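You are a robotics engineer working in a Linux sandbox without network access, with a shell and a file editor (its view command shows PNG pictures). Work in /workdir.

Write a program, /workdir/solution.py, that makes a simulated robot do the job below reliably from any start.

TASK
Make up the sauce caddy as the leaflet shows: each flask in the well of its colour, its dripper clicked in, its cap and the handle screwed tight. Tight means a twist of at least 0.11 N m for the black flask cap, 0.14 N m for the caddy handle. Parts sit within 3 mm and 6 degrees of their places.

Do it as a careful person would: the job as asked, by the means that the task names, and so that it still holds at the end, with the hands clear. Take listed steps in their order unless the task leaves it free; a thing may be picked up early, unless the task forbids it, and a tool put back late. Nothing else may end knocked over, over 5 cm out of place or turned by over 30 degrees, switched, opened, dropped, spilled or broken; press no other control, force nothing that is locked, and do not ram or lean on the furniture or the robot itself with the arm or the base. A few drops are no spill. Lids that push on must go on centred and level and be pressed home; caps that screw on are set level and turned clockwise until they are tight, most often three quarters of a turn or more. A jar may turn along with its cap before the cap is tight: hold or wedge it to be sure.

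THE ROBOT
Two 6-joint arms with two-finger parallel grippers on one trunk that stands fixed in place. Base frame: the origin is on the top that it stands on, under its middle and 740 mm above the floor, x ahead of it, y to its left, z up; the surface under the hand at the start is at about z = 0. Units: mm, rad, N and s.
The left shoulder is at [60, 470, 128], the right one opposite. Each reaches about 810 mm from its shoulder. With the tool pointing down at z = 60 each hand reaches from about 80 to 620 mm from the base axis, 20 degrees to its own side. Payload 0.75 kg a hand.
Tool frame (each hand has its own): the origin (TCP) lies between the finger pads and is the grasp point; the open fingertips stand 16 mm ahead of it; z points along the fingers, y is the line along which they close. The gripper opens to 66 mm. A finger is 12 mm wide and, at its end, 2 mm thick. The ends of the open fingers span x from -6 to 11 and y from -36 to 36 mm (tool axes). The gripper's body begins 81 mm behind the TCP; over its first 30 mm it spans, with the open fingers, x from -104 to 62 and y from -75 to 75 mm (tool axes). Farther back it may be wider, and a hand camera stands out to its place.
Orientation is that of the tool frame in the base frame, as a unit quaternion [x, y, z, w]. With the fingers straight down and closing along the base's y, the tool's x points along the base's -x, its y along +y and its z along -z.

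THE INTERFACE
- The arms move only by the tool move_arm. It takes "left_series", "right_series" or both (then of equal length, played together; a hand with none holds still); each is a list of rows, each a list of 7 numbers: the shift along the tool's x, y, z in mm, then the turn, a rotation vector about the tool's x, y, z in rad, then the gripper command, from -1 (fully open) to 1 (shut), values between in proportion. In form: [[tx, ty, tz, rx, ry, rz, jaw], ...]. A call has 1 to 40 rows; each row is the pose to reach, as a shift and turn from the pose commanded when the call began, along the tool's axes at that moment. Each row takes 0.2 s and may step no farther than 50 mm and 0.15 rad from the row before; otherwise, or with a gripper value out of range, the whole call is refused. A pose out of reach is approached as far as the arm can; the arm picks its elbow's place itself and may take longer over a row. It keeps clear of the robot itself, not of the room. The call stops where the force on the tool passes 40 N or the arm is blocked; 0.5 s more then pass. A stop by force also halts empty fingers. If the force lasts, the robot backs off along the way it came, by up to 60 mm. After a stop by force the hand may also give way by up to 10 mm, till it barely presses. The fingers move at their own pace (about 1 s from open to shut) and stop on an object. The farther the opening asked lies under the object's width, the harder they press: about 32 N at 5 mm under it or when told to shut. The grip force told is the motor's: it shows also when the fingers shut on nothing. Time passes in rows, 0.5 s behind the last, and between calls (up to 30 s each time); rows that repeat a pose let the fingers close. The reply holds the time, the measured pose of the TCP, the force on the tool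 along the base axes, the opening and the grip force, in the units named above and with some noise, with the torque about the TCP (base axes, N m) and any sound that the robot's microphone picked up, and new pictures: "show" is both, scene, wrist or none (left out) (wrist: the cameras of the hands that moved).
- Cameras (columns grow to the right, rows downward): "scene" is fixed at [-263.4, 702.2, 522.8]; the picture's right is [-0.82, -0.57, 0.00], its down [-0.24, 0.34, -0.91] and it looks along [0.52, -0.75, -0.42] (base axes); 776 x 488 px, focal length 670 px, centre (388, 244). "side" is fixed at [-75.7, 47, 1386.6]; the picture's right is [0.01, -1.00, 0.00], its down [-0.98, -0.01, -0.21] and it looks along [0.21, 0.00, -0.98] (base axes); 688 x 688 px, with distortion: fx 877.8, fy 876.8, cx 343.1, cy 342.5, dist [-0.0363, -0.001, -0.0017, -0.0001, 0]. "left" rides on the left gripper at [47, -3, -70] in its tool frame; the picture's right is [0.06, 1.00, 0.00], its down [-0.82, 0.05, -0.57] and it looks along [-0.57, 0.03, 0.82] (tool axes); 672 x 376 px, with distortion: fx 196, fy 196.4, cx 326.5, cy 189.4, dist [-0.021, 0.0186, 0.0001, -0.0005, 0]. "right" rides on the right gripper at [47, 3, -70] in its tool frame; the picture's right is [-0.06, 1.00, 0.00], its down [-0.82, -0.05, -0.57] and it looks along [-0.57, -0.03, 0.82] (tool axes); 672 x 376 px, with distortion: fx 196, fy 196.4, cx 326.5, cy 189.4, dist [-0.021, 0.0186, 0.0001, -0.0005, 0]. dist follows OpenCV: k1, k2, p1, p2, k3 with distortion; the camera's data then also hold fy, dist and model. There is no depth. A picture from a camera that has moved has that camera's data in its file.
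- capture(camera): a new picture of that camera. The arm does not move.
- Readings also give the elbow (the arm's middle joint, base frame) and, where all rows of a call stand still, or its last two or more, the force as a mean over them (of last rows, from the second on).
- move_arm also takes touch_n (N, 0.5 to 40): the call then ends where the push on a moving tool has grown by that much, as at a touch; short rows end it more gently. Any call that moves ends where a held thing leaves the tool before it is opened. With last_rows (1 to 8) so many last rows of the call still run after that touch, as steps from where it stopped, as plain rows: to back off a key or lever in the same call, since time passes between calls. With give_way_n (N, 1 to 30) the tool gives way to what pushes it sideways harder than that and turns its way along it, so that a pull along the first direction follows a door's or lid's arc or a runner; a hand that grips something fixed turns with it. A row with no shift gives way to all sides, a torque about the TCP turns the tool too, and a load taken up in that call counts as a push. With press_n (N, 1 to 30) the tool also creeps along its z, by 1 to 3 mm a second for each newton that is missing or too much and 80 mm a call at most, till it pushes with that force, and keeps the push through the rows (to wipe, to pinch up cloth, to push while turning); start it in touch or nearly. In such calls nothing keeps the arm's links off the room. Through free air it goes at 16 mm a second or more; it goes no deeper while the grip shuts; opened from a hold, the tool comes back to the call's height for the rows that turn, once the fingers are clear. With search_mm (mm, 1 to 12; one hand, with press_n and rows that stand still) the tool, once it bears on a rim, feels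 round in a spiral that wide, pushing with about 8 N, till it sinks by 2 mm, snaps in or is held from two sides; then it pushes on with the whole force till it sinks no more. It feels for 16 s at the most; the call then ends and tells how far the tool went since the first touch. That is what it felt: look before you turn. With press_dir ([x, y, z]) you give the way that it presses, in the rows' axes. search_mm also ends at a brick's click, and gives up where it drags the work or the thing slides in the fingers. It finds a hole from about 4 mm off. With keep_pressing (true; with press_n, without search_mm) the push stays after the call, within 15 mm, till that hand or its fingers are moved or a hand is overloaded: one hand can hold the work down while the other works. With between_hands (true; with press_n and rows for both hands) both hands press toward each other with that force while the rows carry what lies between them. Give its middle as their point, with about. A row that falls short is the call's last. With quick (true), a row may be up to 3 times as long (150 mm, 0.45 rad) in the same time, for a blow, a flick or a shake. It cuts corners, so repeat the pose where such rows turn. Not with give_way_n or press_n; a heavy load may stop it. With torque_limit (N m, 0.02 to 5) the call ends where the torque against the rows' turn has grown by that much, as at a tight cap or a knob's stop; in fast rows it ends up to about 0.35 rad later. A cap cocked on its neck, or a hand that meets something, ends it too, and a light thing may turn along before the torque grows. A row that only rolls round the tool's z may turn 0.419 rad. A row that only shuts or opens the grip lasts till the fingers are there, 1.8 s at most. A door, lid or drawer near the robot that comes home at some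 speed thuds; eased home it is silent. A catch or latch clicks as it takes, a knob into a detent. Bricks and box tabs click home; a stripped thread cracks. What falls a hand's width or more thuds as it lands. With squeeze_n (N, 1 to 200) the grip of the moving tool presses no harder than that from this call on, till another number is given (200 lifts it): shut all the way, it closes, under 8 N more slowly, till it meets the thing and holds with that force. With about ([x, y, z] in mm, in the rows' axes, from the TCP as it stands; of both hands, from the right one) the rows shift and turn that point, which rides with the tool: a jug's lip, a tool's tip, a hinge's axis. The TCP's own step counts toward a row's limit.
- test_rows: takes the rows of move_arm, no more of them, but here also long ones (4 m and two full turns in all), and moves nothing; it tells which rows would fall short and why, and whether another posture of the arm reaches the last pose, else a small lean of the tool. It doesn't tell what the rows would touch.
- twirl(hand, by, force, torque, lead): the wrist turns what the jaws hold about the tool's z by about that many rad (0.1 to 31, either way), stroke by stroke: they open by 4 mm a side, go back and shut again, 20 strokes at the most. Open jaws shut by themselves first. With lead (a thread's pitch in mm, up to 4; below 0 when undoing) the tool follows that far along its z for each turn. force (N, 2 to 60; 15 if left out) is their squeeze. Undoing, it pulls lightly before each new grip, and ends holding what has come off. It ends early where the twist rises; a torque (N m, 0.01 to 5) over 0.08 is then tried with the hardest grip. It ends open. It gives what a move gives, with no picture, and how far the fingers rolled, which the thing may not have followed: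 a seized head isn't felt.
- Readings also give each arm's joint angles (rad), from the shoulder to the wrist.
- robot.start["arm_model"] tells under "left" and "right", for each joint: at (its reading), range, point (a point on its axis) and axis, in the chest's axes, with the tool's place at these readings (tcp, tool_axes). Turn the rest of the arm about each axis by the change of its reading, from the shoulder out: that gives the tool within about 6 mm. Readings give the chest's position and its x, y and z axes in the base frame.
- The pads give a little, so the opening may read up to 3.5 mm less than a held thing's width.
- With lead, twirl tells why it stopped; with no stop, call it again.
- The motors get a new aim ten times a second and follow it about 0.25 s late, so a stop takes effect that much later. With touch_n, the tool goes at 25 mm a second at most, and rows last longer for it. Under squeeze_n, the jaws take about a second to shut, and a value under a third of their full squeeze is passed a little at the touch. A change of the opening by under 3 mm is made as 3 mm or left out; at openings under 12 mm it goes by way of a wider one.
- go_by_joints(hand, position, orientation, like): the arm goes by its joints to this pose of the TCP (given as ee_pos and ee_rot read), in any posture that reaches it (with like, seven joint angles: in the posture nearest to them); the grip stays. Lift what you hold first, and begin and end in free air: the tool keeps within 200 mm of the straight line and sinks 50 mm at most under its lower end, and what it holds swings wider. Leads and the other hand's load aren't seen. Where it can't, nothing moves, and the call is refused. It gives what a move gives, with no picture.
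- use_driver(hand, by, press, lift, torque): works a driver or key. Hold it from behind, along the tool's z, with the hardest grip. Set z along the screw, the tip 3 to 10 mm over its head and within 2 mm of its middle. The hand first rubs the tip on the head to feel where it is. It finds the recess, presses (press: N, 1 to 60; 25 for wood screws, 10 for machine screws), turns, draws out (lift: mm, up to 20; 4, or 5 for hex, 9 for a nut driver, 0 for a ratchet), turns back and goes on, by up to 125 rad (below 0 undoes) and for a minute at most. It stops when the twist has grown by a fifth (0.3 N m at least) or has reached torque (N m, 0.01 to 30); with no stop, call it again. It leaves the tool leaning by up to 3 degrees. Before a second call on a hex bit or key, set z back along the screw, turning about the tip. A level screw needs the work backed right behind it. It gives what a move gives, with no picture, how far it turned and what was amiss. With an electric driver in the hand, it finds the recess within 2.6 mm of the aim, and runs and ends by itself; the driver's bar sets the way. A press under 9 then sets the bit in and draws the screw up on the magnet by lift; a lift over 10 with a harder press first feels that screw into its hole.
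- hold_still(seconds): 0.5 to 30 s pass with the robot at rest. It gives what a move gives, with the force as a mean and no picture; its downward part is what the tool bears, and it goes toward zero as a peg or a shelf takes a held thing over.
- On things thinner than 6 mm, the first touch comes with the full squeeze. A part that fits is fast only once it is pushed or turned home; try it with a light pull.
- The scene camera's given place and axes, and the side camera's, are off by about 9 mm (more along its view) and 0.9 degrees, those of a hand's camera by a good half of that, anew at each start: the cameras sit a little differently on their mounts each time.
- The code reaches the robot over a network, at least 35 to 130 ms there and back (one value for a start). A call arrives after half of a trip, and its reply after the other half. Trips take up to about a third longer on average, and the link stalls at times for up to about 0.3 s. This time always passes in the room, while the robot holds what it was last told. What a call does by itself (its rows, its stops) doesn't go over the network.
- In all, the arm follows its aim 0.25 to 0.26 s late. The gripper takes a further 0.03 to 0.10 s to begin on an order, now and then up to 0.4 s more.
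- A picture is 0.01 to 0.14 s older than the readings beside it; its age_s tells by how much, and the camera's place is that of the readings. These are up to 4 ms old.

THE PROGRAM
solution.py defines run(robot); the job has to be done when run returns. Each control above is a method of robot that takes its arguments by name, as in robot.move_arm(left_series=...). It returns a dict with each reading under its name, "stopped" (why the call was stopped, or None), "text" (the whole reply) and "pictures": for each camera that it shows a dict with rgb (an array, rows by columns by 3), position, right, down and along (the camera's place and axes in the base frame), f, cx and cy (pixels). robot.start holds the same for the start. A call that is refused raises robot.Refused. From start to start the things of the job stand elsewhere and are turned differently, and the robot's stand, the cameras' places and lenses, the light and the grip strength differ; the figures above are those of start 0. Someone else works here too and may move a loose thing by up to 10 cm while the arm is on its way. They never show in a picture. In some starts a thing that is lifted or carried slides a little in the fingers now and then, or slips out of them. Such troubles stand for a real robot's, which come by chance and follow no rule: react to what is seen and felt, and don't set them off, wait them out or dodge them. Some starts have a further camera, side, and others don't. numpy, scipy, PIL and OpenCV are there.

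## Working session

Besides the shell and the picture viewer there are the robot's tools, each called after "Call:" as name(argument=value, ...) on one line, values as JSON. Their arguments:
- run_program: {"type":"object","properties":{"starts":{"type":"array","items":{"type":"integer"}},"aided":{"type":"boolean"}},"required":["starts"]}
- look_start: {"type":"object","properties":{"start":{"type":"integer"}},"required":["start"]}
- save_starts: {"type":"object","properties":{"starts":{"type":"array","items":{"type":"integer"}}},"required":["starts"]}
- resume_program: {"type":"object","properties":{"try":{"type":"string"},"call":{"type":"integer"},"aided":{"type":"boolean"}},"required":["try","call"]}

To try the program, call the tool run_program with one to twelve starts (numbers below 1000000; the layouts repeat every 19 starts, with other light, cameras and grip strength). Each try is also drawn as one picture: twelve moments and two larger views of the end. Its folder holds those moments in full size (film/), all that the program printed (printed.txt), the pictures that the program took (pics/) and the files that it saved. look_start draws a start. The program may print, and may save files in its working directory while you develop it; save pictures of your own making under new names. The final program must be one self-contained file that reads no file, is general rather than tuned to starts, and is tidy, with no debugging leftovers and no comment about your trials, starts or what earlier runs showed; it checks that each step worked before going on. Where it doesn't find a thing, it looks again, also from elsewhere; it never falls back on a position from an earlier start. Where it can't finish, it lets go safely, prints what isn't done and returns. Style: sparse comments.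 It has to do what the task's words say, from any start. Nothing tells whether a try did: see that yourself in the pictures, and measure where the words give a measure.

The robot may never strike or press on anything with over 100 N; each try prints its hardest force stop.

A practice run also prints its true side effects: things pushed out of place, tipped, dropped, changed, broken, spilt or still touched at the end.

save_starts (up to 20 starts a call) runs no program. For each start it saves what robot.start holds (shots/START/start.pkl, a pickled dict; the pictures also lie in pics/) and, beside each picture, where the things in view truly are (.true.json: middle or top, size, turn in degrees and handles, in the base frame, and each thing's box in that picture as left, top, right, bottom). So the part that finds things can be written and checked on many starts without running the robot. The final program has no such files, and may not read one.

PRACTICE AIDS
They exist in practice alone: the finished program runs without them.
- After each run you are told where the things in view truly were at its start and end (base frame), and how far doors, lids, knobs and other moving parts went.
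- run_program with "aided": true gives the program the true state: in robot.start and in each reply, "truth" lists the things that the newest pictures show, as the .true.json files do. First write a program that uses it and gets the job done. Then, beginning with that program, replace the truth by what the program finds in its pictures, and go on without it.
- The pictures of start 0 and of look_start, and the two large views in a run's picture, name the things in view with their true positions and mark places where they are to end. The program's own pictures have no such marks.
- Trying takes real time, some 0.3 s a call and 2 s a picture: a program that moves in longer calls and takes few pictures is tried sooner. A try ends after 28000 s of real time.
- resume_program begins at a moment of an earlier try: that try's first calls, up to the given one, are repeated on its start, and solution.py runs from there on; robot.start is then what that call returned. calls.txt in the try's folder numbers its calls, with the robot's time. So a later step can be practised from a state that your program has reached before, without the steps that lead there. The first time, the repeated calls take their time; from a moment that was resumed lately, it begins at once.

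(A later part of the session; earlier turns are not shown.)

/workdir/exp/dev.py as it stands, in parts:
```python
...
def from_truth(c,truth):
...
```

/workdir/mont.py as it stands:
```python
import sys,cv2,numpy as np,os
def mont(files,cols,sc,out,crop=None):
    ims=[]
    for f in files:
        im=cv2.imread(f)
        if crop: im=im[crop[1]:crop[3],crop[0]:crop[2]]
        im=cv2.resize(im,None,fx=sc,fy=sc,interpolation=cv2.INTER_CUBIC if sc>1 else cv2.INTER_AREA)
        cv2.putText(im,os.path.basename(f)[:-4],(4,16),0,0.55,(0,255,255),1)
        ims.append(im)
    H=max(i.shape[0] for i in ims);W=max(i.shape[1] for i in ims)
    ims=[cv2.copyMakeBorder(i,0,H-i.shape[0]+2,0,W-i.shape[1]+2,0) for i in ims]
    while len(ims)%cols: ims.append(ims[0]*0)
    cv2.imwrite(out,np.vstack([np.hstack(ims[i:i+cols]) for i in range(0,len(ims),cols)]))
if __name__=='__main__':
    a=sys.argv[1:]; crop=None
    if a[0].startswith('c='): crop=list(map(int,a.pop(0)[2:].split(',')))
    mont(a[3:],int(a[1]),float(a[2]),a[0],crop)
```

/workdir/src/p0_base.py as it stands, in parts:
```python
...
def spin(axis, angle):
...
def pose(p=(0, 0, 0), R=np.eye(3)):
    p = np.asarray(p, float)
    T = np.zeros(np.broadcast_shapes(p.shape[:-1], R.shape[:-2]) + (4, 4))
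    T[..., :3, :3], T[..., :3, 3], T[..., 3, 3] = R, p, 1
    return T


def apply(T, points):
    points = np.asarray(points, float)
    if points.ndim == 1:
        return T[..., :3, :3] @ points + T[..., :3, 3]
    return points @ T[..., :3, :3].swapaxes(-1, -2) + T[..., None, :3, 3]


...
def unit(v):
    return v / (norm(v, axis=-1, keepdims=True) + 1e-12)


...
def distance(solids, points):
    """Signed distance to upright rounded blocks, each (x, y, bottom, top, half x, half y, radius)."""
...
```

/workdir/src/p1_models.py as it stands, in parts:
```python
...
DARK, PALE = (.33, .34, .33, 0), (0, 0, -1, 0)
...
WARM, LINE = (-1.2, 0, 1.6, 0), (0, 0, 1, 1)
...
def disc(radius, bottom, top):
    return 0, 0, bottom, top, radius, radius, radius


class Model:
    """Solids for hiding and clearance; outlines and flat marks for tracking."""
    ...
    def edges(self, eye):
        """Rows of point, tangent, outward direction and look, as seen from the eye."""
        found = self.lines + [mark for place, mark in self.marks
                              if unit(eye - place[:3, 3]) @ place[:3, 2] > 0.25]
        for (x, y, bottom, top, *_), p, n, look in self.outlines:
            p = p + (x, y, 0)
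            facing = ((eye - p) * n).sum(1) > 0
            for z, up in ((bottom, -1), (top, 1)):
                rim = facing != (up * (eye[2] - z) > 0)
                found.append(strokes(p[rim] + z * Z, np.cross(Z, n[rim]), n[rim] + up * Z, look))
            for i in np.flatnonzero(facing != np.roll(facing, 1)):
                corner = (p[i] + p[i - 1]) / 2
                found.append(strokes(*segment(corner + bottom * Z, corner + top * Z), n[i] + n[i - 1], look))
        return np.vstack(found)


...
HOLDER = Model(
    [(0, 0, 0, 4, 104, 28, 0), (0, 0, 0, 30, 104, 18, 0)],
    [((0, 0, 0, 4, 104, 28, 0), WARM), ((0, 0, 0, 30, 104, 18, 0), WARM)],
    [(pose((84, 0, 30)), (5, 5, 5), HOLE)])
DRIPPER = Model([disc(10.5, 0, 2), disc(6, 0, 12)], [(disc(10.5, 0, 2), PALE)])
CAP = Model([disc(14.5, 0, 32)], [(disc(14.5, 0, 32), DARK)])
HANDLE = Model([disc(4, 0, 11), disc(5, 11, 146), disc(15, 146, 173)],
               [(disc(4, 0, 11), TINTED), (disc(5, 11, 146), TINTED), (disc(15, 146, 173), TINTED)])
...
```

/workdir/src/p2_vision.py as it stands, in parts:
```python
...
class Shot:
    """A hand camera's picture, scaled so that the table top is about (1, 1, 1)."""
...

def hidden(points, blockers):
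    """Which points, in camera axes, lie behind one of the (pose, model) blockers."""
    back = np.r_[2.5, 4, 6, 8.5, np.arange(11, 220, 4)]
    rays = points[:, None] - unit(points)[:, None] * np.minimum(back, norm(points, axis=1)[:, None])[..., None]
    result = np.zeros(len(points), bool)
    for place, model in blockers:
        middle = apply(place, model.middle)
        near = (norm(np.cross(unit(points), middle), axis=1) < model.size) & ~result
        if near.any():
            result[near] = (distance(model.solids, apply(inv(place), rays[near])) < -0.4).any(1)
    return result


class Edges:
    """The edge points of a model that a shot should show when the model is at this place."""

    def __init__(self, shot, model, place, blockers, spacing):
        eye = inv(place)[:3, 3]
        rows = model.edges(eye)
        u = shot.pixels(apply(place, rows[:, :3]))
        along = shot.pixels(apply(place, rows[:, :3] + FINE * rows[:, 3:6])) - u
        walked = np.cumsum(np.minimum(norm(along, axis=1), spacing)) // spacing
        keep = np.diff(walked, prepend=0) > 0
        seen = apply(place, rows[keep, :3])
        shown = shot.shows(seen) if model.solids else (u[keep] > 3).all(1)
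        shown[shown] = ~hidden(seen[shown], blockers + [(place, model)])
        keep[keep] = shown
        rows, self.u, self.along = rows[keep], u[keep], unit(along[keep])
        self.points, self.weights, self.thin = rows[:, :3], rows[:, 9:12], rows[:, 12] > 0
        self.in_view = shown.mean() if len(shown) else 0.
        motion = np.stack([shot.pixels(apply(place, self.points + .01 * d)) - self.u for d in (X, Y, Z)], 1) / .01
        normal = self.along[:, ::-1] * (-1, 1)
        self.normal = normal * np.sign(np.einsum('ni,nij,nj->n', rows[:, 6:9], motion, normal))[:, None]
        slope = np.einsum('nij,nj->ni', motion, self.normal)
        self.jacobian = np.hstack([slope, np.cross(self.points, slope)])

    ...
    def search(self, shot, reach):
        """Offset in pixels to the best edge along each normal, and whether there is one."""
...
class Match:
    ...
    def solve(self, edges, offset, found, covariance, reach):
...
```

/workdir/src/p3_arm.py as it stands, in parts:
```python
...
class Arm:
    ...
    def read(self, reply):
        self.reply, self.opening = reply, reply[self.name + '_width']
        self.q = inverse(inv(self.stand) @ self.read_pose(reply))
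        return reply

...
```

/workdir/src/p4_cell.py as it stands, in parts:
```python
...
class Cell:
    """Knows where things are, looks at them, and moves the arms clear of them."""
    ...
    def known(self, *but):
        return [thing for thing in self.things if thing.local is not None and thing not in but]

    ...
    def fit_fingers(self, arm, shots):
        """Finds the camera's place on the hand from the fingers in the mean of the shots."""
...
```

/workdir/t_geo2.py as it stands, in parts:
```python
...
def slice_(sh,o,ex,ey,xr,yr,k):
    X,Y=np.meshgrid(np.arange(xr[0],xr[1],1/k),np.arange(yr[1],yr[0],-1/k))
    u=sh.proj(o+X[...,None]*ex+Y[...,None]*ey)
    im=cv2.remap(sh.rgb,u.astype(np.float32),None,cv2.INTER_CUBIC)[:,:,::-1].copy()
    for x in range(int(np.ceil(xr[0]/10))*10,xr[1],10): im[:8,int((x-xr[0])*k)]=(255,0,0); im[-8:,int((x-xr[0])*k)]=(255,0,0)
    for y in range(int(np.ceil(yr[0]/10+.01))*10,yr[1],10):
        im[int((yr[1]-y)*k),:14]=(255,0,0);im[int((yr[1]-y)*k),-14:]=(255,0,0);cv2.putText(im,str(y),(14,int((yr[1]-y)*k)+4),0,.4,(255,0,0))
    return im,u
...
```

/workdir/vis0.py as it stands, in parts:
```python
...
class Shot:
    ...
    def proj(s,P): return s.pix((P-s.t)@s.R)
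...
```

Call:
resume_program(try="008_start0", call=30, aided=true)

```text
start 0: the program ran to its end; ended at 204 s after 98 calls; force stops 0; side effects: none; picture: runs/009_start0/film.png
truly, at the start (base frame, mm): sauce caddy middle [281.0, 52.0, 20.0], turned -85.0 degrees; red sauce flask middle [242.0, 180.0, 62.0], turned 144.0 degrees; yellow sauce flask middle [357.0, 323.0, 62.0], turned -52.0 degrees; green sauce flask middle [122.0, 262.0, 62.0], turned -52.0 degrees; brown sauce flask middle [172.0, 355.0, 62.0], turned -129.0 degrees; white dripper middle [295.0, -119.0, 34.0], turned -92.0 degrees; black flask cap middle [139.0, -217.0, 16.0], turned 78.0 degrees; white dripper middle [294.0, -161.0, 34.0], turned -92.0 degrees; black flask cap middle [470.0, -184.0, 16.0], turned 75.0 degrees; white dripper middle [293.0, -203.0, 34.0], turned -92.0 degrees; black flask cap middle [382.0, -308.0, 16.0], turned 177.0 degrees; white dripper middle [292.0, -245.0, 34.0], turned -92.0 degrees; black flask cap middle [218.0, -293.0, 16.0], turned -160.0 degrees; caddy handle middle [140.0, -72.0, 10.0], turned 1.0 degrees; dripper holder middle [293.0, -203.0, 15.0], turned -92.0 degrees; leaflet middle [598.0, 141.0, 133.0], turned -86.0 degrees
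truly, at the end (base frame, mm): sauce caddy middle [281.0, 52.0, 20.0], turned -85.0 degrees; red sauce flask middle [316.0, 92.0, 70.0], turned 95.0 degrees; yellow sauce flask middle [331.0, 34.0, 61.0], turned 49.0 degrees; green sauce flask middle [241.0, 89.0, 71.0], turned -85.0 degrees; brown sauce flask middle [246.0, 38.0, 83.0], turned -175.0 degrees; white dripper middle [295.0, -119.0, 34.0], turned -92.0 degrees; black flask cap middle [139.0, -217.0, 16.0], turned 78.0 degrees; white dripper middle [294.0, -161.0, 34.0], turned -92.0 degrees; black flask cap middle [470.0, -184.0, 16.0], turned 75.0 degrees; white dripper middle [293.0, -203.0, 34.0], turned -92.0 degrees; black flask cap middle [382.0, -308.0, 16.0], turned 177.0 degrees; white dripper middle [292.0, -245.0, 34.0], turned -92.0 degrees; black flask cap middle [218.0, -293.0, 16.0], turned -160.0 degrees; caddy handle middle [140.0, -72.0, 10.0], turned 1.0 degrees; dripper holder middle [293.0, -203.0, 15.0], turned -92.0 degrees; leaflet middle [598.0, 141.0, 133.0], turned -86.0 degrees
 the measured one | the left tool went since the first touch: [-1.6, 1.9, -19.2] stopped in row 1 (left hand): it sank and bears again, or is held from two sides; the commanded pose is now the measured one
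[ -1.74   3.32 -13.06   0.95  -0.15  -0.45]
  look  70 green flask n27 sh0.56 su10 [ 0.19 -0.34 -1.82  0.57  1.22  2.81] | caddy n248 sh0.79 su2 [ 0.37  0.22  1.07 -0.02 -0.82 -0.07]
open t 160.9 F [0.6, -1.4, -2.0] T [-0.05, -0.08, 0.02] w 53.6 0.1 | None | 
  look  72 caddy n421 sh0.79 su4 [-0.08  0.1  -0.37  0.31  0.26  0.02] | green flask n67 sh0.60 su12 [ 0.67  0.22  8.18 -0.38  0.26  1.05]
[-36.37 -36.78  14.08]
  look  74 caddy n375 sh0.87 su1 [-0.6  -0.16 -0.34  0.    0.08 -0.  ] | green flask n48 sh0.77 su18 [-0.84  0.13  0.19 -0.   -0.32  0.05]
[-36.81 -36.73  14.5 ]
  spin 1 -7.845323899700048 26.63338289276176
  look  77 brown flask n47 sh0.64 su2 [ 0.15  0.76  0.7   0.11 -0.01 -0.15]
[-0.95  0.83 -0.48 -0.19 -0.11  0.02]
[ 0.27 -0.28  0.18  0.32  0.31  0.02]
  look  81 brown flask n76 sh0.71 su4 [-0.27 -0.95 -0.72 -0.06  0.03 -0.07]
grip t 172.2 F [-2.5, 0.5, 0.2] T [-0.05, -0.12, 0.08] w 41.4 31.5 | None | 
  look  83 brown flask n30 sh0.63 su4 [ 0.62 -1.35 -0.31 -0.06 -0.03  0.8 ]
held [ 5.99 -0.15 81.58] [-0.1  -0.44 88.72]
lift t 174.1 F [1.0, -0.1, -5.9] T [-0.03, -0.12, -0.01] w 41.4 31.9 | None | 
  look  85 brown flask n30 sh0.83 su9 [-0.33 -2.74 -0.05 -2.11  0.32 -0.18]
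  spin 3 -7.715169679418042 21.457917691870442
  look  88 brown flask n32 sh0.88 su3 [ 0.55 -0.32  0.11 -0.03 -0.44  0.07] | caddy n270 sh0.61 su1 [-0.3   0.24 -0.57 -0.02  0.05  0.14]
[-0.19 -1.56 -1.15 -0.12  0.02  0.07]
hover t 183.1 F [3.1, -6.5, -0.9] T [0.06, 0.11, -0.08] w 41.4 31.9 | None | 
CHECKPOINT hover_brown call 92 t 183.1 58.5
search t 200.7 F [5.7, -7.6, 7.0] T [-0.11, 0.05, -0.01] w 41.4 31.5 | None | the left tool went since the first touch: [-0.5, 1.5, -2.0]
[ 0.24 -2.82 -3.24 -1.73 -0.67  1.03]
  look  94 brown flask n32 sh0.78 su3 [ 0.75 -0.82  1.13 -0.2  -0.7  -0.38] | caddy n273 sh0.66 su0 [ 0.3   0.21 -0.12 -0.14  0.29  0.01]
open t 201.9 F [1.6, -3.9, 1.6] T [0.04, 0.06, -0.06] w 53.6 0.2 | None | 
  look  96 caddy n345 sh0.40 su0 [-0.06 -0.03  0.   -0.03  0.03 -0.01] | brown flask n55 sh0.24 su8 [ 0.   -0.47 -7.47  0.35 -0.17 -0.51]
[ 37. -37.   6.]
  look  98 caddy n283 sh0.53 su1 [-0.76  0.03 -0.33 -0.12  0.38 -0.01] | brown flask n48 sh0.44 su4 [-0.65 -0.87 -2.05  0.27 -0.42  0.11]
[ 37. -37.   6.]
CHECKPOINT flasks call 98 t 203.8 58.5
```

```bash
cd /workdir && head -62 runs/009_start0/printed.txt | cut -c1-260; R=runs/009_start0; python mont.py c=400,0,1600,800 v/a.png 2 0.72 $R/a2.png $R/a3.png $R/a4.png $R/a5.png
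```

```text
  spin 0 -7.586867734884612 63.51626931857464
  look  5 yellow flask n52 sh0.83 su4 [ 0.22  0.89  1.43  0.14 -0.11 -0.01]
[-0.99  2.65 -0.14  0.17  0.11  0.12]
[-0.3   0.83  0.33 -0.13 -0.    0.02]
  look  10 yellow flask n73 sh0.75 su12 [-1.67  0.37 -1.33 -0.03  0.04  0.26]
grip t 67.8 F [4.1, -2.3, -0.8] T [-0.09, -0.02, -0.08] w 41.4 32.0 | None | 
  look  12 yellow flask n32 sh0.75 su4 [-1.45  1.29 -0.33  0.    0.08  0.1 ]
held [ 6.62 -0.19 82.41] [ 0.19  0.49 -0.52]
lift t 69.7 F [1.0, -1.4, -6.2] T [-0.03, -0.08, 0.02] w 41.4 32.5 | None | 
  look  14 yellow flask n32 sh0.75 su13 [-0.97  3.24  0.08  2.16  0.9   1.26]
  spin 0 -7.549813793098194 63.874631553910476
  look  17 yellow flask n28 sh0.39 su5 [ 0.33 -0.14  0.26  0.04 -0.04 -0.09] | caddy n419 sh0.99 su3 [ 0.32  1.06  0.9   0.22 -0.12 -0.  ]
[-1.07 -0.33  1.02 -0.08  0.26 -0.09]
hover t 78.1 F [3.5, -7.7, -3.0] T [0.1, 0.01, -0.05] w 41.4 32.0 | None | 
CHECKPOINT hover_yellow call 21 t 78.1 58.5
search t 96.0 F [2.5, 0.3, 10.3] T [0.45, 0.02, -0.02] w 41.4 32.0 | None | the left tool went since the first touch: [1.9, -6.6, -1.1]
[  4.09 -11.65   0.37  -2.22  -1.03   1.36]
  look  23 yellow flask n98 sh0.60 su18 [ 0.81  1.94  0.38  0.4   4.29 -0.69] | caddy n424 sh0.99 su1 [ 0.41  0.74 -0.32  0.24  0.2  -0.3 ]
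open t 97.3 F [1.6, -0.4, 2.5] T [0.09, -0.02, -0.07] w 53.6 0.0 | None | 
  look  25 caddy n408 sh0.91 su1 [-0.1  -0.02  0.16 -0.01  0.01  0.02] | yellow flask n67 sh0.61 su7 [-0.16  1.01  2.06 -0.5   0.06  0.08]
[36.87 37.94  8.11]
  look  27 caddy n320 sh0.86 su0 [-0.31  0.17 -0.2   0.03  0.06  0.02] | yellow flask n56 sh0.39 su4 [-0.29 -0.2   0.2   0.09 -0.08 -0.02]
[36.87 37.95  8.1 ]
  spin 2 -7.595654330491085 35.06759431334128
  look  30 red flask n49 sh0.84 su4 [-1.13  0.79  1.    0.09  0.18 -0.2 ]
[-0.55  0.51 -1.76  0.12  0.06  0.2 ]
[ 0.05 -0.28  1.21 -0.13  0.03 -0.15]
  look  33 red flask n73 sh0.62 su8 [-0.34  1.14  1.37  0.12  0.05 -0.05]
grip t 108.0 F [1.1, -1.6, -1.6] T [-0.03, 0.04, 0.1] w 41.4 31.8 | None | 
  look  35 red flask n29 sh0.45 su14 [ 0.87 -0.37  0.14  0.01  0.04 -4.08]
held [ 5.59 -1.07 81.39] [  0.19  -0.25 178.91]
lift t 109.8 F [0.8, -1.2, -6.6] T [-0.07, -0.09, -0.01] w 41.4 31.9 | None | 
  look  37 red flask n32 sh0.62 su13 [-1.75  2.42  0.18  1.75  1.98 -1.89]
  spin 2 -7.5848509069400425 45.95284156438328
  look  40 red flask n33 sh0.64 su7 [-1.26  0.27 -0.33  0.28  0.73 -0.04] | caddy n408 sh0.95 su2 [-0.52  0.76 -0.57  0.13 -0.03  0.02]
[ 0.36  0.4   0.3   0.29 -0.17 -0.12]
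hover t 117.9 F [0.2, 1.1, -0.6] T [-0.16, -0.02, 0.04] w 41.4 32.0 | None | 
CHECKPOINT hover_red call 44 t 117.9 58.5
search t 132.2 F [2.6, -2.7, 1.2] T [0.26, 0.14, 0.01] w 41.4 31.6 | stopped in row 1 (left hand): it sank and bears again, or is held from two sides; the commanded pose is now the measured one | the left tool went since the first touch: [-5.4, 4.8, -22.9] sto
[ -4.2    3.34 -21.73  -0.78  -1.14  -1.42]
  look  46 red flask n32 sh0.69 su41 [-4.84  2.53  0.26  1.42  4.01 -2.3 ] | caddy n374 sh0.93 su0 [-0.07 -0.1  -0.21  0.18 -0.01  0.07]
open t 133.3 F [1.2, -1.1, 0.0] T [0.03, 0.05, 0.01] w 53.6 0.2 | None | 
  look  48 caddy n462 sh0.90 su1 [-0.12  0.09  0.05 -0.13 -0.09  0.07] | red flask n52 sh0.71 su2 [-0.02 -0.11  3.66 -0.17 -0.18 -0.12]
[-37.02  36.9    9.68]
  look  50 caddy n430 sh0.83 su0 [-0.23 -0.03  0.02  0.02  0.01  0.06] | red flask n47 sh0.77 su8 [-0.23  0.57  0.54 -0.04  0.01  0.19]
[-37.13  37.12   9.83]
  spin 0 -7.603446358755656 26.963306700798473
  look  53 green flask n48 sh0.69 su2 [ 0.52 -0.24  0.82 -0.04 -0.08  0.18]
[-0.5   0.48  1.55  0.13 -0.03  0.01]
[ 0.34 -0.61 -0.36  0.03  0.04 -0.36]
  look  57 green flask n75 sh0.75 su10 [-1.22  0.25 -1.59  0.03  0.11  0.07]
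grip t 144.4 F [1.4, -1.7, 0.9] T [0.01, 0.02, -0.01] w 41.4 31.9 | None | 
  look  59 green flask n29 sh0.72 su5 [-0.56  0.84 -0.47 -0.01  0.1   1.26]
held [ 7.34  0.34 81.14] [-0.19  0.27 -1.68]
lift t 146.3 F [1.4, -1.3, -5.9] T [-0.07, 0.0, -0.07] w 41.4 32.4 | None | 
  look  61 green flask n28 sh0.71 su8 [-0.93 -1.72  2.16 -1.16  1.34 -0.43]
  spin 0 -7.667178352028453 19.53200773365856
  look  64 green flask n29 sh0.59 su11 [ 0.49 -0.58 -0.49 -0.19 -0.53  0.24] | caddy n252 sh0.88 su2 [-0.28  0.62 -0.31  0.01 -0.06  0.1 ]
[-0.47 -0.19  2.   -0.1   0.04  0.02]
hover t 153.1 F [-2.5, 4.4, 12.1] T [-0.02, 0.41, 0.03] w 41.4 31.8 | None | 
CHECKPOINT hover_green call 68 t 153.1 58.5
search t 159.7 F [1.9, -4.5, -3.1] T [-0.02, 0.13, -0.01] w 41.4 31.6 | stopped in row 1 (left hand): it sank and bears again, or is held from two sides; the commanded pose is now the measured one | the left tool went since the first touch: [-1.6, 1.9, -19.2] 
```

View /workdir/v/a.png

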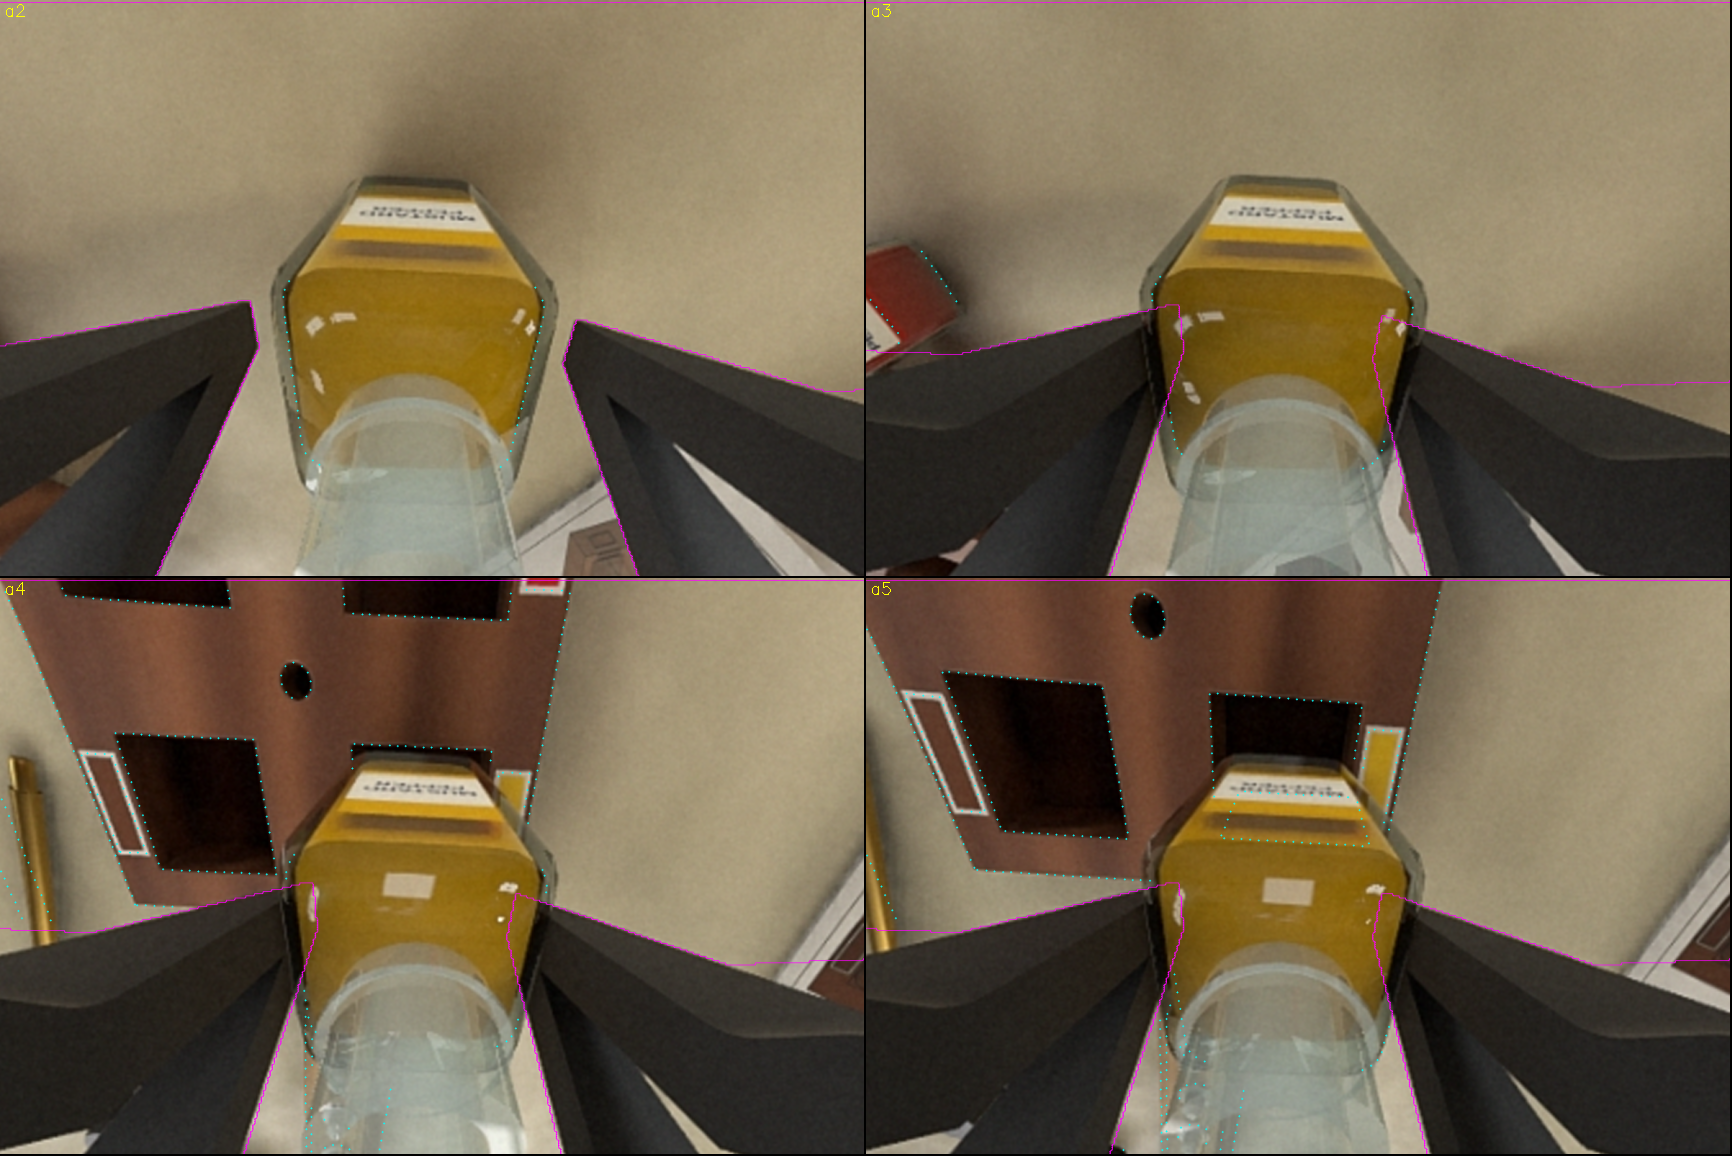

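```bash
cd /workdir && cat > t_x.py <<'EOF'
from t_geo2 import *
import sys
def best(name,zc,n,maxel,rng,box):
    C=[]
    for run,h,sh,T in S:
        for t in T:
            if name in t['name']:
                o=np.array([*t['centre'][:2],0]);d=sh.t-o-[0,0,zc];el=np.degrees(np.arctan2(d[2],np.hypot(*d[:2])));ex=np.array([-d[1],d[0],0]);ex/=np.linalg.norm(ex)
                u=sh.proj(np.array([o+ex*x+[0,0,z] for x,z in[(-box[0],box[1]),(box[0],box[1]),(box[0],box[2]),(-box[0],box[2])]]))
                if (o-sh.t)@sh.R[:,2]>20 and el<maxel and (u>2).all() and (u[:,0]<670).all() and ((u[:,1]<135)|(abs(u[:,0]-326)<55)&(u[:,1]<330)).all(): C.append((cv2.contourArea(u.astype(np.float32)),sh,o,ex,el))
    C.sort(key=lambda c:-c[0]);print([int(c[4]) for c in C[:n]])
    return np.hstack([slice_(c[1],c[2],c[3],np.array([0,0,1.]),*rng)[0] for c in C[:n]])
cv2.imwrite('v/a.png',best('sauce flask',105,5,42,((-27,27),(60,135),6),(20,70,128)))
EOF
python t_x.py
```

```text
[37, 40, 41, 23, 24]
```

View /workdir/v/a.png

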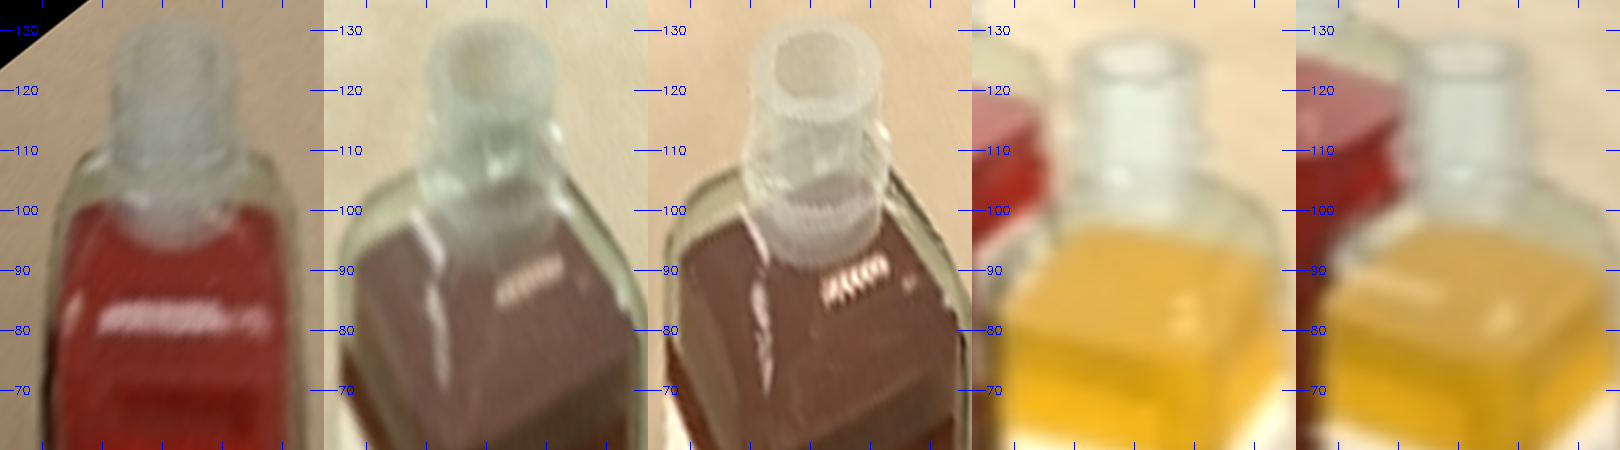

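```bash
cd /workdir && python - <<'EOF'
s=open('src/p2_vision.py').read()
a=s.index('def hidden');b=s.index('class Edges')
s=s[:a]+'''def hidden(points, blockers):
    """Which points, in camera axes, lie behind one of the (pose, model) blockers."""
    rays, lengths = unit(points), norm(points, axis=1)
    result = np.zeros(len(points), bool)
    for place, model in blockers:
        middle = apply(place, model.middle)
        near = (norm(np.cross(rays, middle), axis=1) < model.size) & (lengths > rays @ middle - model.size) & ~result
        if near.any():
            far = np.minimum(lengths[near], rays[near] @ middle + model.size)
            along = np.maximum(far[:, None] - np.r_[1.5, 3, 5, np.arange(8, 2 * model.size, 4)], 0)
            inside = distance(model.solids, apply(inv(place), rays[near, None] * along[..., None])) < -0.4
            result[near] = inside.any(1)
    return result


'''+s[b:]
s=s.replace("self.points, self.weights, self.thin = rows[:, :3], rows[:, 9:12], rows[:, 12] > 0","self.points, self.weights, self.thin = rows[:, :3], rows[:, 9:12], rows[:, 12] > 0\n        self.rows = rows")
open('src/p2_vision.py','w').write(s)
s=open('src/p1_models.py').read()
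s=s.replace("@ place[:3, 2] > 0.25]","@ place[:3, 2] > 0.1]").replace("40., 6.","40., 8.")
open('src/p1_models.py','w').write(s)
EOF
cat > t_dims.py <<'EOF'
import pickle,sys,time,glob
from vis0 import Shot as S0
import vis0
CAL=pickle.load(open('calshots.pkl','rb'))
for f in sorted(glob.glob('src/p*.py')): exec(open(f).read())
exec(open('exp/dev.py').read())
class R: pass
SH=[]
for run in ['005_start14','005_start11','005_start33']:
    r=R();r.start=pickle.load(open(f'runs/{run}/log.pkl','rb'))[0][2];c=Cell(r);from_truth(c,r.start['truth'])
    for arm in c.arms:
        L=[(Shot(arm,dict(rgb=s.rgb,f=s.f[0],fy=s.f[1],cx=s.c[0],cy=s.c[1],dist=s.k,position=s.t,right=s.R[:,0],down=s.R[:,1],along=s.R[:,2])),pose(s.t,s.R)) for rn,h,s,T in CAL if rn==run and h==arm.name]
        arm.table_colour=np.median(np.vstack([s.rgb[s.free>5][::50] for s,_ in L]),0);c.fit_fingers(arm,[s for s,_ in L])
        SH+=[(c,s,cam) for s,cam in L]
def dims(get,model,free=(0,1,5),reach=2.5,maxd=420,draw=None):
    rows=[];ids={};groups={};ims=[]
    for c,s,cam in SH:
        for t in get(c):
            view=inv(cam);pl=view@t.place()
            if norm(pl[:3,3])>maxd: continue
            E=Edges(s,model,pl,[(view@o.place(),o.model) for o in c.known(t)],2.5)
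            if len(E.u)<15: continue
            o,f=E.search(s,reach);i=ids.setdefault(id(t),len(ids))
            if draw and E.in_view>.6: ims.append((len(E.u),s,E.u))
            for row,J,oo,ff in zip(E.rows,E.jacobian,o,f):
                vert=abs(row[5])>.9;h=unit(row[6:9]*(1,1,0));side=('x' if abs(h[0])>.95 else 'y' if abs(h[1])>.95 else 'c') if model is not None and SIDES and norm(h)>.5 else ''
                key=(tuple(row[9:13].round(1).tolist()),'v' if vert else 'z%.1f'%row[2],side,round(abs(row[:3]@h)/3)*3 if side!='c' else 0)
                rows.append((i,groups.setdefault(key,len(groups)),J,J[:3]@h,0 if vert else J[2],oo,ff))
    n=len(free);N=len(ids)*n;A=np.zeros((len(rows),N+3*len(groups)));y=np.array([r[5] for r in rows]);f=np.array([r[6] for r in rows]);g=np.array([r[1] for r in rows])
    for k,(i,gi,J,a,b,_,_) in enumerate(rows): A[k,i*n:i*n+n]=J[list(free)];A[k,N+3*gi:N+3*gi+3]=a,b,1
    pr=np.r_[np.tile(np.array([1,1,1,.03,.03,.03])[list(free)],len(ids)),np.tile([2,2,.1],len(groups))];res=y*0
    for lim in [5,3,2,1.5,1.2,1.2]:
        w=f*np.clip(1-(res/lim)**2,0,1)**2/1.;x=np.linalg.solve(A.T@(A*w[:,None])+np.diag(pr**-2),A.T@(w*y));res=y-A@x
    for k,gi in sorted(groups.items()):
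        m=g==gi
        if m.sum()>60: print('  ',k,m.sum(),'inl %.2f'%(f&(abs(res)<.7))[m].mean(),'sd %.2f'%(1.48*np.median(abs(res[m&f]))),'dr,dz,px',x[N+3*gi:N+3*gi+3])
    if draw:
        ims.sort(key=lambda a:-a[0]);out=[]
        for _,s,u in ims[:36:3]:
            m=(u.min(0)+u.max(0))/2;k=300/((u.max(0)-u.min(0)).max()+16);M=np.array([[k,0,150-k*m[0]],[0,k,150-k*m[1]]]);im=cv2.warpAffine(s.rgb[:,:,::-1],M,(300,300),flags=cv2.INTER_CUBIC)
            for p in u: cv2.circle(im,tuple(np.round((p-m)*k+150).astype(int)),1,(255,255,0),-1)
            out.append(im)
        cv2.imwrite(draw,np.vstack([np.hstack(out[:6]),np.hstack(out[6:12])]))
    return x[:N].reshape(-1,n)
SIDES=True
EOF
cat > t_x.py <<'EOF'
exec(open('t_dims.py').read())
F=Model([(0,0,0,92,21,21,6),disc(10.5,88,124)],[((0,0,4,88,19.3,19.3,5),WARM),((0,0,0,92,21,21,6),DARK),(disc(10.5,100,124),PALE)],
 [(pose(R=spin(2,k*np.pi/2))@pose((21,0,57),spin(1,np.pi/2)),(13.5,13,0),PALE) for k in range(4)])
F.solids=[(0,0,5,87,18.5,18.5,5),disc(10,101,123)]
print('flask');dims(lambda c:c.flasks.values(),F)
print('holder');dims(lambda c:[c.holder],HOLDER,draw='v/b.png',reach=4)
SIDES=False
print('cap');dims(lambda c:c.caps,CAP,(0,1))
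print('drip');dims(lambda c:c.drippers,DRIPPER,(0,1))
print('handle');print(dims(lambda c:[c.handle],HANDLE,(0,1,2,3,4),draw='v/c.png',reach=4))
cv2.imwrite('v/a.png',np.vstack([cv2.imread('v/b.png')[:300],cv2.imread('v/c.png')]))
EOF
python t_x.py
```

```text
flask
   ((-1.2, 0.0, 1.6, 0.0), 'v', 'c', 0) 3984 inl 0.40 sd 1.28 dr,dz,px [0.79 0.   0.17]
   ((-1.2, 0.0, 1.6, 0.0), 'v', 'x', 21) 1900 inl 0.36 sd 1.54 dr,dz,px [-0.89  0.   -0.03]
   ((-1.2, 0.0, 1.6, 0.0), 'v', 'x', 24) 743 inl 0.50 sd 0.91 dr,dz,px [ 1.14  0.   -0.02]
   ((-1.2, 0.0, 1.6, 0.0), 'v', 'y', 21) 1367 inl 0.37 sd 1.56 dr,dz,px [-1.08  0.    0.03]
   ((-1.2, 0.0, 1.6, 0.0), 'v', 'y', 24) 546 inl 0.44 sd 1.16 dr,dz,px [0.97 0.   0.02]
   ((-1.2, 0.0, 1.6, 0.0), 'z4.0', 'c', 0) 718 inl 0.60 sd 0.60 dr,dz,px [-1.25  1.97 -0.06]
   ((-1.2, 0.0, 1.6, 0.0), 'z4.0', 'x', 18) 2414 inl 0.35 sd 1.46 dr,dz,px [2.49 4.36 0.04]
   ((-1.2, 0.0, 1.6, 0.0), 'z4.0', 'x', 21) 195 inl 0.32 sd 1.47 dr,dz,px [ 0.52  4.22 -0.01]
   ((-1.2, 0.0, 1.6, 0.0), 'z4.0', 'x', 24) 82 inl 0.51 sd 0.83 dr,dz,px [-1.11  1.61 -0.01]
   ((-1.2, 0.0, 1.6, 0.0), 'z4.0', 'y', 18) 2364 inl 0.37 sd 1.43 dr,dz,px [2.49 4.45 0.04]
   ((-1.2, 0.0, 1.6, 0.0), 'z4.0', 'y', 21) 166 inl 0.40 sd 1.33 dr,dz,px [-0.45  2.67 -0.  ]
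   ((-1.2, 0.0, 1.6, 0.0), 'z4.0', 'y', 24) 85 inl 0.54 sd 0.79 dr,dz,px [-1.12  1.98 -0.01]
   ((-1.2, 0.0, 1.6, 0.0), 'z88.0', 'c', 0) 950 inl 0.45 sd 0.90 dr,dz,px [-1.07 -1.98 -0.05]
   ((-1.2, 0.0, 1.6, 0.0), 'z88.0', 'x', 18) 2790 inl 0.40 sd 1.25 dr,dz,px [ 0.57 -3.18  0.22]
   ((-1.2, 0.0, 1.6, 0.0), 'z88.0', 'x', 21) 208 inl 0.48 sd 0.96 dr,dz,px [-0.93 -1.73 -0.01]
   ((-1.2, 0.0, 1.6, 0.0), 'z88.0', 'x', 24) 119 inl 0.45 sd 1.01 dr,dz,px [-0.7  -2.21 -0.  ]
   ((-1.2, 0.0, 1.6, 0.0), 'z88.0', 'y', 18) 2550 inl 0.42 sd 1.23 dr,dz,px [ 0.53 -2.79  0.1 ]
   ((-1.2, 0.0, 1.6, 0.0), 'z88.0', 'y', 21) 214 inl 0.41 sd 1.19 dr,dz,px [-0.41 -2.42 -0.  ]
   ((-1.2, 0.0, 1.6, 0.0), 'z88.0', 'y', 24) 111 inl 0.43 sd 1.11 dr,dz,px [-0.87 -1.95 -0.01]
   ((0.0, 0.0, -1.0, 0.0), 'v', 'c', 0) 1730 inl 0.31 sd 1.30 dr,dz,px [0.96 0.   0.1 ]
   ((0.0, 0.0, -1.0, 0.0), 'v', 'x', 9) 932 inl 0.36 sd 1.26 dr,dz,px [1.02 0.   0.04]
   ((0.0, 0.0, -1.0, 0.0), 'v', 'x', 12) 2280 inl 0.85 sd 0.37 dr,dz,px [0.06 0.   0.21]
   ((0.0, 0.0, -1.0, 0.0), 'v', 'y', 9) 717 inl 0.36 sd 1.21 dr,dz,px [0.94 0.   0.05]
   ((0.0, 0.0, -1.0, 0.0), 'v', 'y', 12) 1999 inl 0.76 sd 0.42 dr,dz,px [-0.02  0.    0.21]
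   ((0.0, 0.0, -1.0, 0.0), 'z100.0', 'c', 0) 2164 inl 0.63 sd 0.65 dr,dz,px [ 0.44  1.31 -0.04]
   ((0.0, 0.0, -1.0, 0.0), 'z100.0', 'x', 9) 665 inl 0.53 sd 0.82 dr,dz,px [ 0.36  1.25 -0.02]
   ((0.0, 0.0, -1.0, 0.0), 'z100.0', 'y', 9) 649 inl 0.59 sd 0.70 dr,dz,px [ 0.51  1.4  -0.01]
   ((0.0, 0.0, -1.0, 0.0), 'z124.0', 'c', 0) 2539 inl 0.64 sd 0.49 dr,dz,px [0.42 0.22 0.05]
   ((0.0, 0.0, -1.0, 0.0), 'z124.0', 'x', 9) 774 inl 0.63 sd 0.52 dr,dz,px [0.46 0.07 0.04]
   ((0.0, 0.0, -1.0, 0.0), 'z124.0', 'y', 9) 728 inl 0.67 sd 0.48 dr,dz,px [0.39 0.48 0.02]
   ((0.0, 0.0, -1.0, 0.0), 'z43.5', '', 0) 3616 inl 0.93 sd 0.32 dr,dz,px [0.02 0.76 0.5 ]
   ((0.0, 0.0, -1.0, 0.0), 'z70.5', '', 0) 3916 inl 0.92 sd 0.32 dr,dz,px [-0.02 -0.04 -0.21]
   ((0.3, 0.3, 0.3, 0.0), 'v', 'c', 0) 5144 inl 0.67 sd 0.58 dr,dz,px [-0.64  0.    0.2 ]
   ((0.3, 0.3, 0.3, 0.0), 'v', 'x', 21) 979 inl 0.64 sd 0.58 dr,dz,px [ 0.28  0.   -0.06]
   ((0.3, 0.3, 0.3, 0.0), 'v', 'x', 24) 1445 inl 0.63 sd 0.53 dr,dz,px [-0.31  0.   -0.04]
   ((0.3, 0.3, 0.3, 0.0), 'v', 'y', 21) 716 inl 0.60 sd 0.68 dr,dz,px [0.03 0.   0.02]
   ((0.3, 0.3, 0.3, 0.0), 'v', 'y', 24) 1044 inl 0.62 sd 0.56 dr,dz,px [-0.55  0.    0.07]
   ((0.3, 0.3, 0.3, 0.0), 'z0.0', 'c', 0) 789 inl 0.51 sd 0.62 dr,dz,px [-0.75  0.57 -0.01]
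   ((0.3, 0.3, 0.3, 0.0), 'z0.0', 'x', 21) 2589 inl 0.79 sd 0.40 dr,dz,px [0.48 2.37 0.03]
   ((0.3, 0.3, 0.3, 0.0), 'z0.0', 'x', 24) 267 inl 0.60 sd 0.62 dr,dz,px [-0.61  0.62  0.01]
   ((0.3, 0.3, 0.3, 0.0), 'z0.0', 'y', 21) 2517 inl 0.81 sd 0.38 dr,dz,px [0.29 2.22 0.07]
   ((0.3, 0.3, 0.3, 0.0), 'z0.0', 'y', 24) 246 inl 0.62 sd 0.55 dr,dz,px [-0.71  0.59 -0.  ]
   ((0.3, 0.3, 0.3, 0.0), 'z92.0', 'c', 0) 1119 inl 0.58 sd 0.52 dr,dz,px [-0.94 -1.37 -0.05]
   ((0.3, 0.3, 0.3, 0.0), 'z92.0', 'x', 21) 3242 inl 0.49 sd 0.85 dr,dz,px [-0.57 -0.77 -0.04]
   ((0.3, 0.3, 0.3, 0.0), 'z92.0', 'x', 24) 357 inl 0.57 sd 0.66 dr,dz,px [-1.04 -0.52 -0.02]
   ((0.3, 0.3, 0.3, 0.0), 'z92.0', 'y', 21) 2987 inl 0.50 sd 0.85 dr,dz,px [-0.51 -0.29 -0.17]
   ((0.3, 0.3, 0.3, 0.0), 'z92.0', 'y', 24) 329 inl 0.49 sd 0.67 dr,dz,px [-1.06 -0.43 -0.03]
holder
   ((-1.2, 0.0, 1.6, 0.0), 'v', 'c', 0) 655 inl 0.48 sd 1.06 dr,dz,px [-0.38  0.    0.07]
   ((-1.2, 0.0, 1.6, 0.0), 'z0.0', 'x', 105) 598 inl 0.71 sd 0.67 dr,dz,px [0.56 1.35 0.04]
   ((-1.2, 0.0, 1.6, 0.0), 'z0.0', 'y', 27) 5332 inl 0.97 sd 0.25 dr,dz,px [ 0.19  0.58 -0.02]
   ((-1.2, 0.0, 1.6, 0.0), 'z30.0', 'x', 105) 1426 inl 0.56 sd 0.88 dr,dz,px [0.69 0.33 0.05]
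   ((-1.2, 0.0, 1.6, 0.0), 'z30.0', 'y', 18) 7314 inl 0.52 sd 0.82 dr,dz,px [-0.49 -2.42  0.38]
   ((-1.2, 0.0, 1.6, 0.0), 'z4.0', 'x', 105) 584 inl 0.69 sd 0.64 dr,dz,px [ 0.92  0.24 -0.12]
   ((-1.2, 0.0, 1.6, 0.0), 'z4.0', 'y', 27) 4030 inl 0.95 sd 0.31 dr,dz,px [ 0.14  0.75 -0.11]
   ((1.0, 0.0, 0.0, 0.0), 'z30.0', 'c', 0) 490 inl 0.58 sd 0.87 dr,dz,px [-0.14  1.29 -0.  ]
   ((1.0, 0.0, 0.0, 0.0), 'z30.0', 'y', 9) 63 inl 0.90 sd 0.38 dr,dz,px [-0.3   0.39 -0.  ]Traceback (most recent call last):
  File "/workdir/t_x.py", line 6, in <module>
    print('holder');dims(lambda c:[c.holder],HOLDER,draw='v/b.png',reach=4)
                    ~~~~^^^^^^^^^^^^^^^^^^^^^^^^^^^^^^^^^^^^^^^^^^^^^^^^^^^
  File "<string>", line 43, in dims
    return _nx.concatenate(arrs, 0, dtype=dtype, casting=casting)
           ~~~~~~~~~~~~~~~^^^^^^^^^^^^^^^^^^^^^^^^^^^^^^^^^^^^^^^
ValueError: all the input array dimensions except for the concatenation axis must match exactly, but along dimension 1, the array at index 0 has size 1800 and the array at index 1 has size 1200
```

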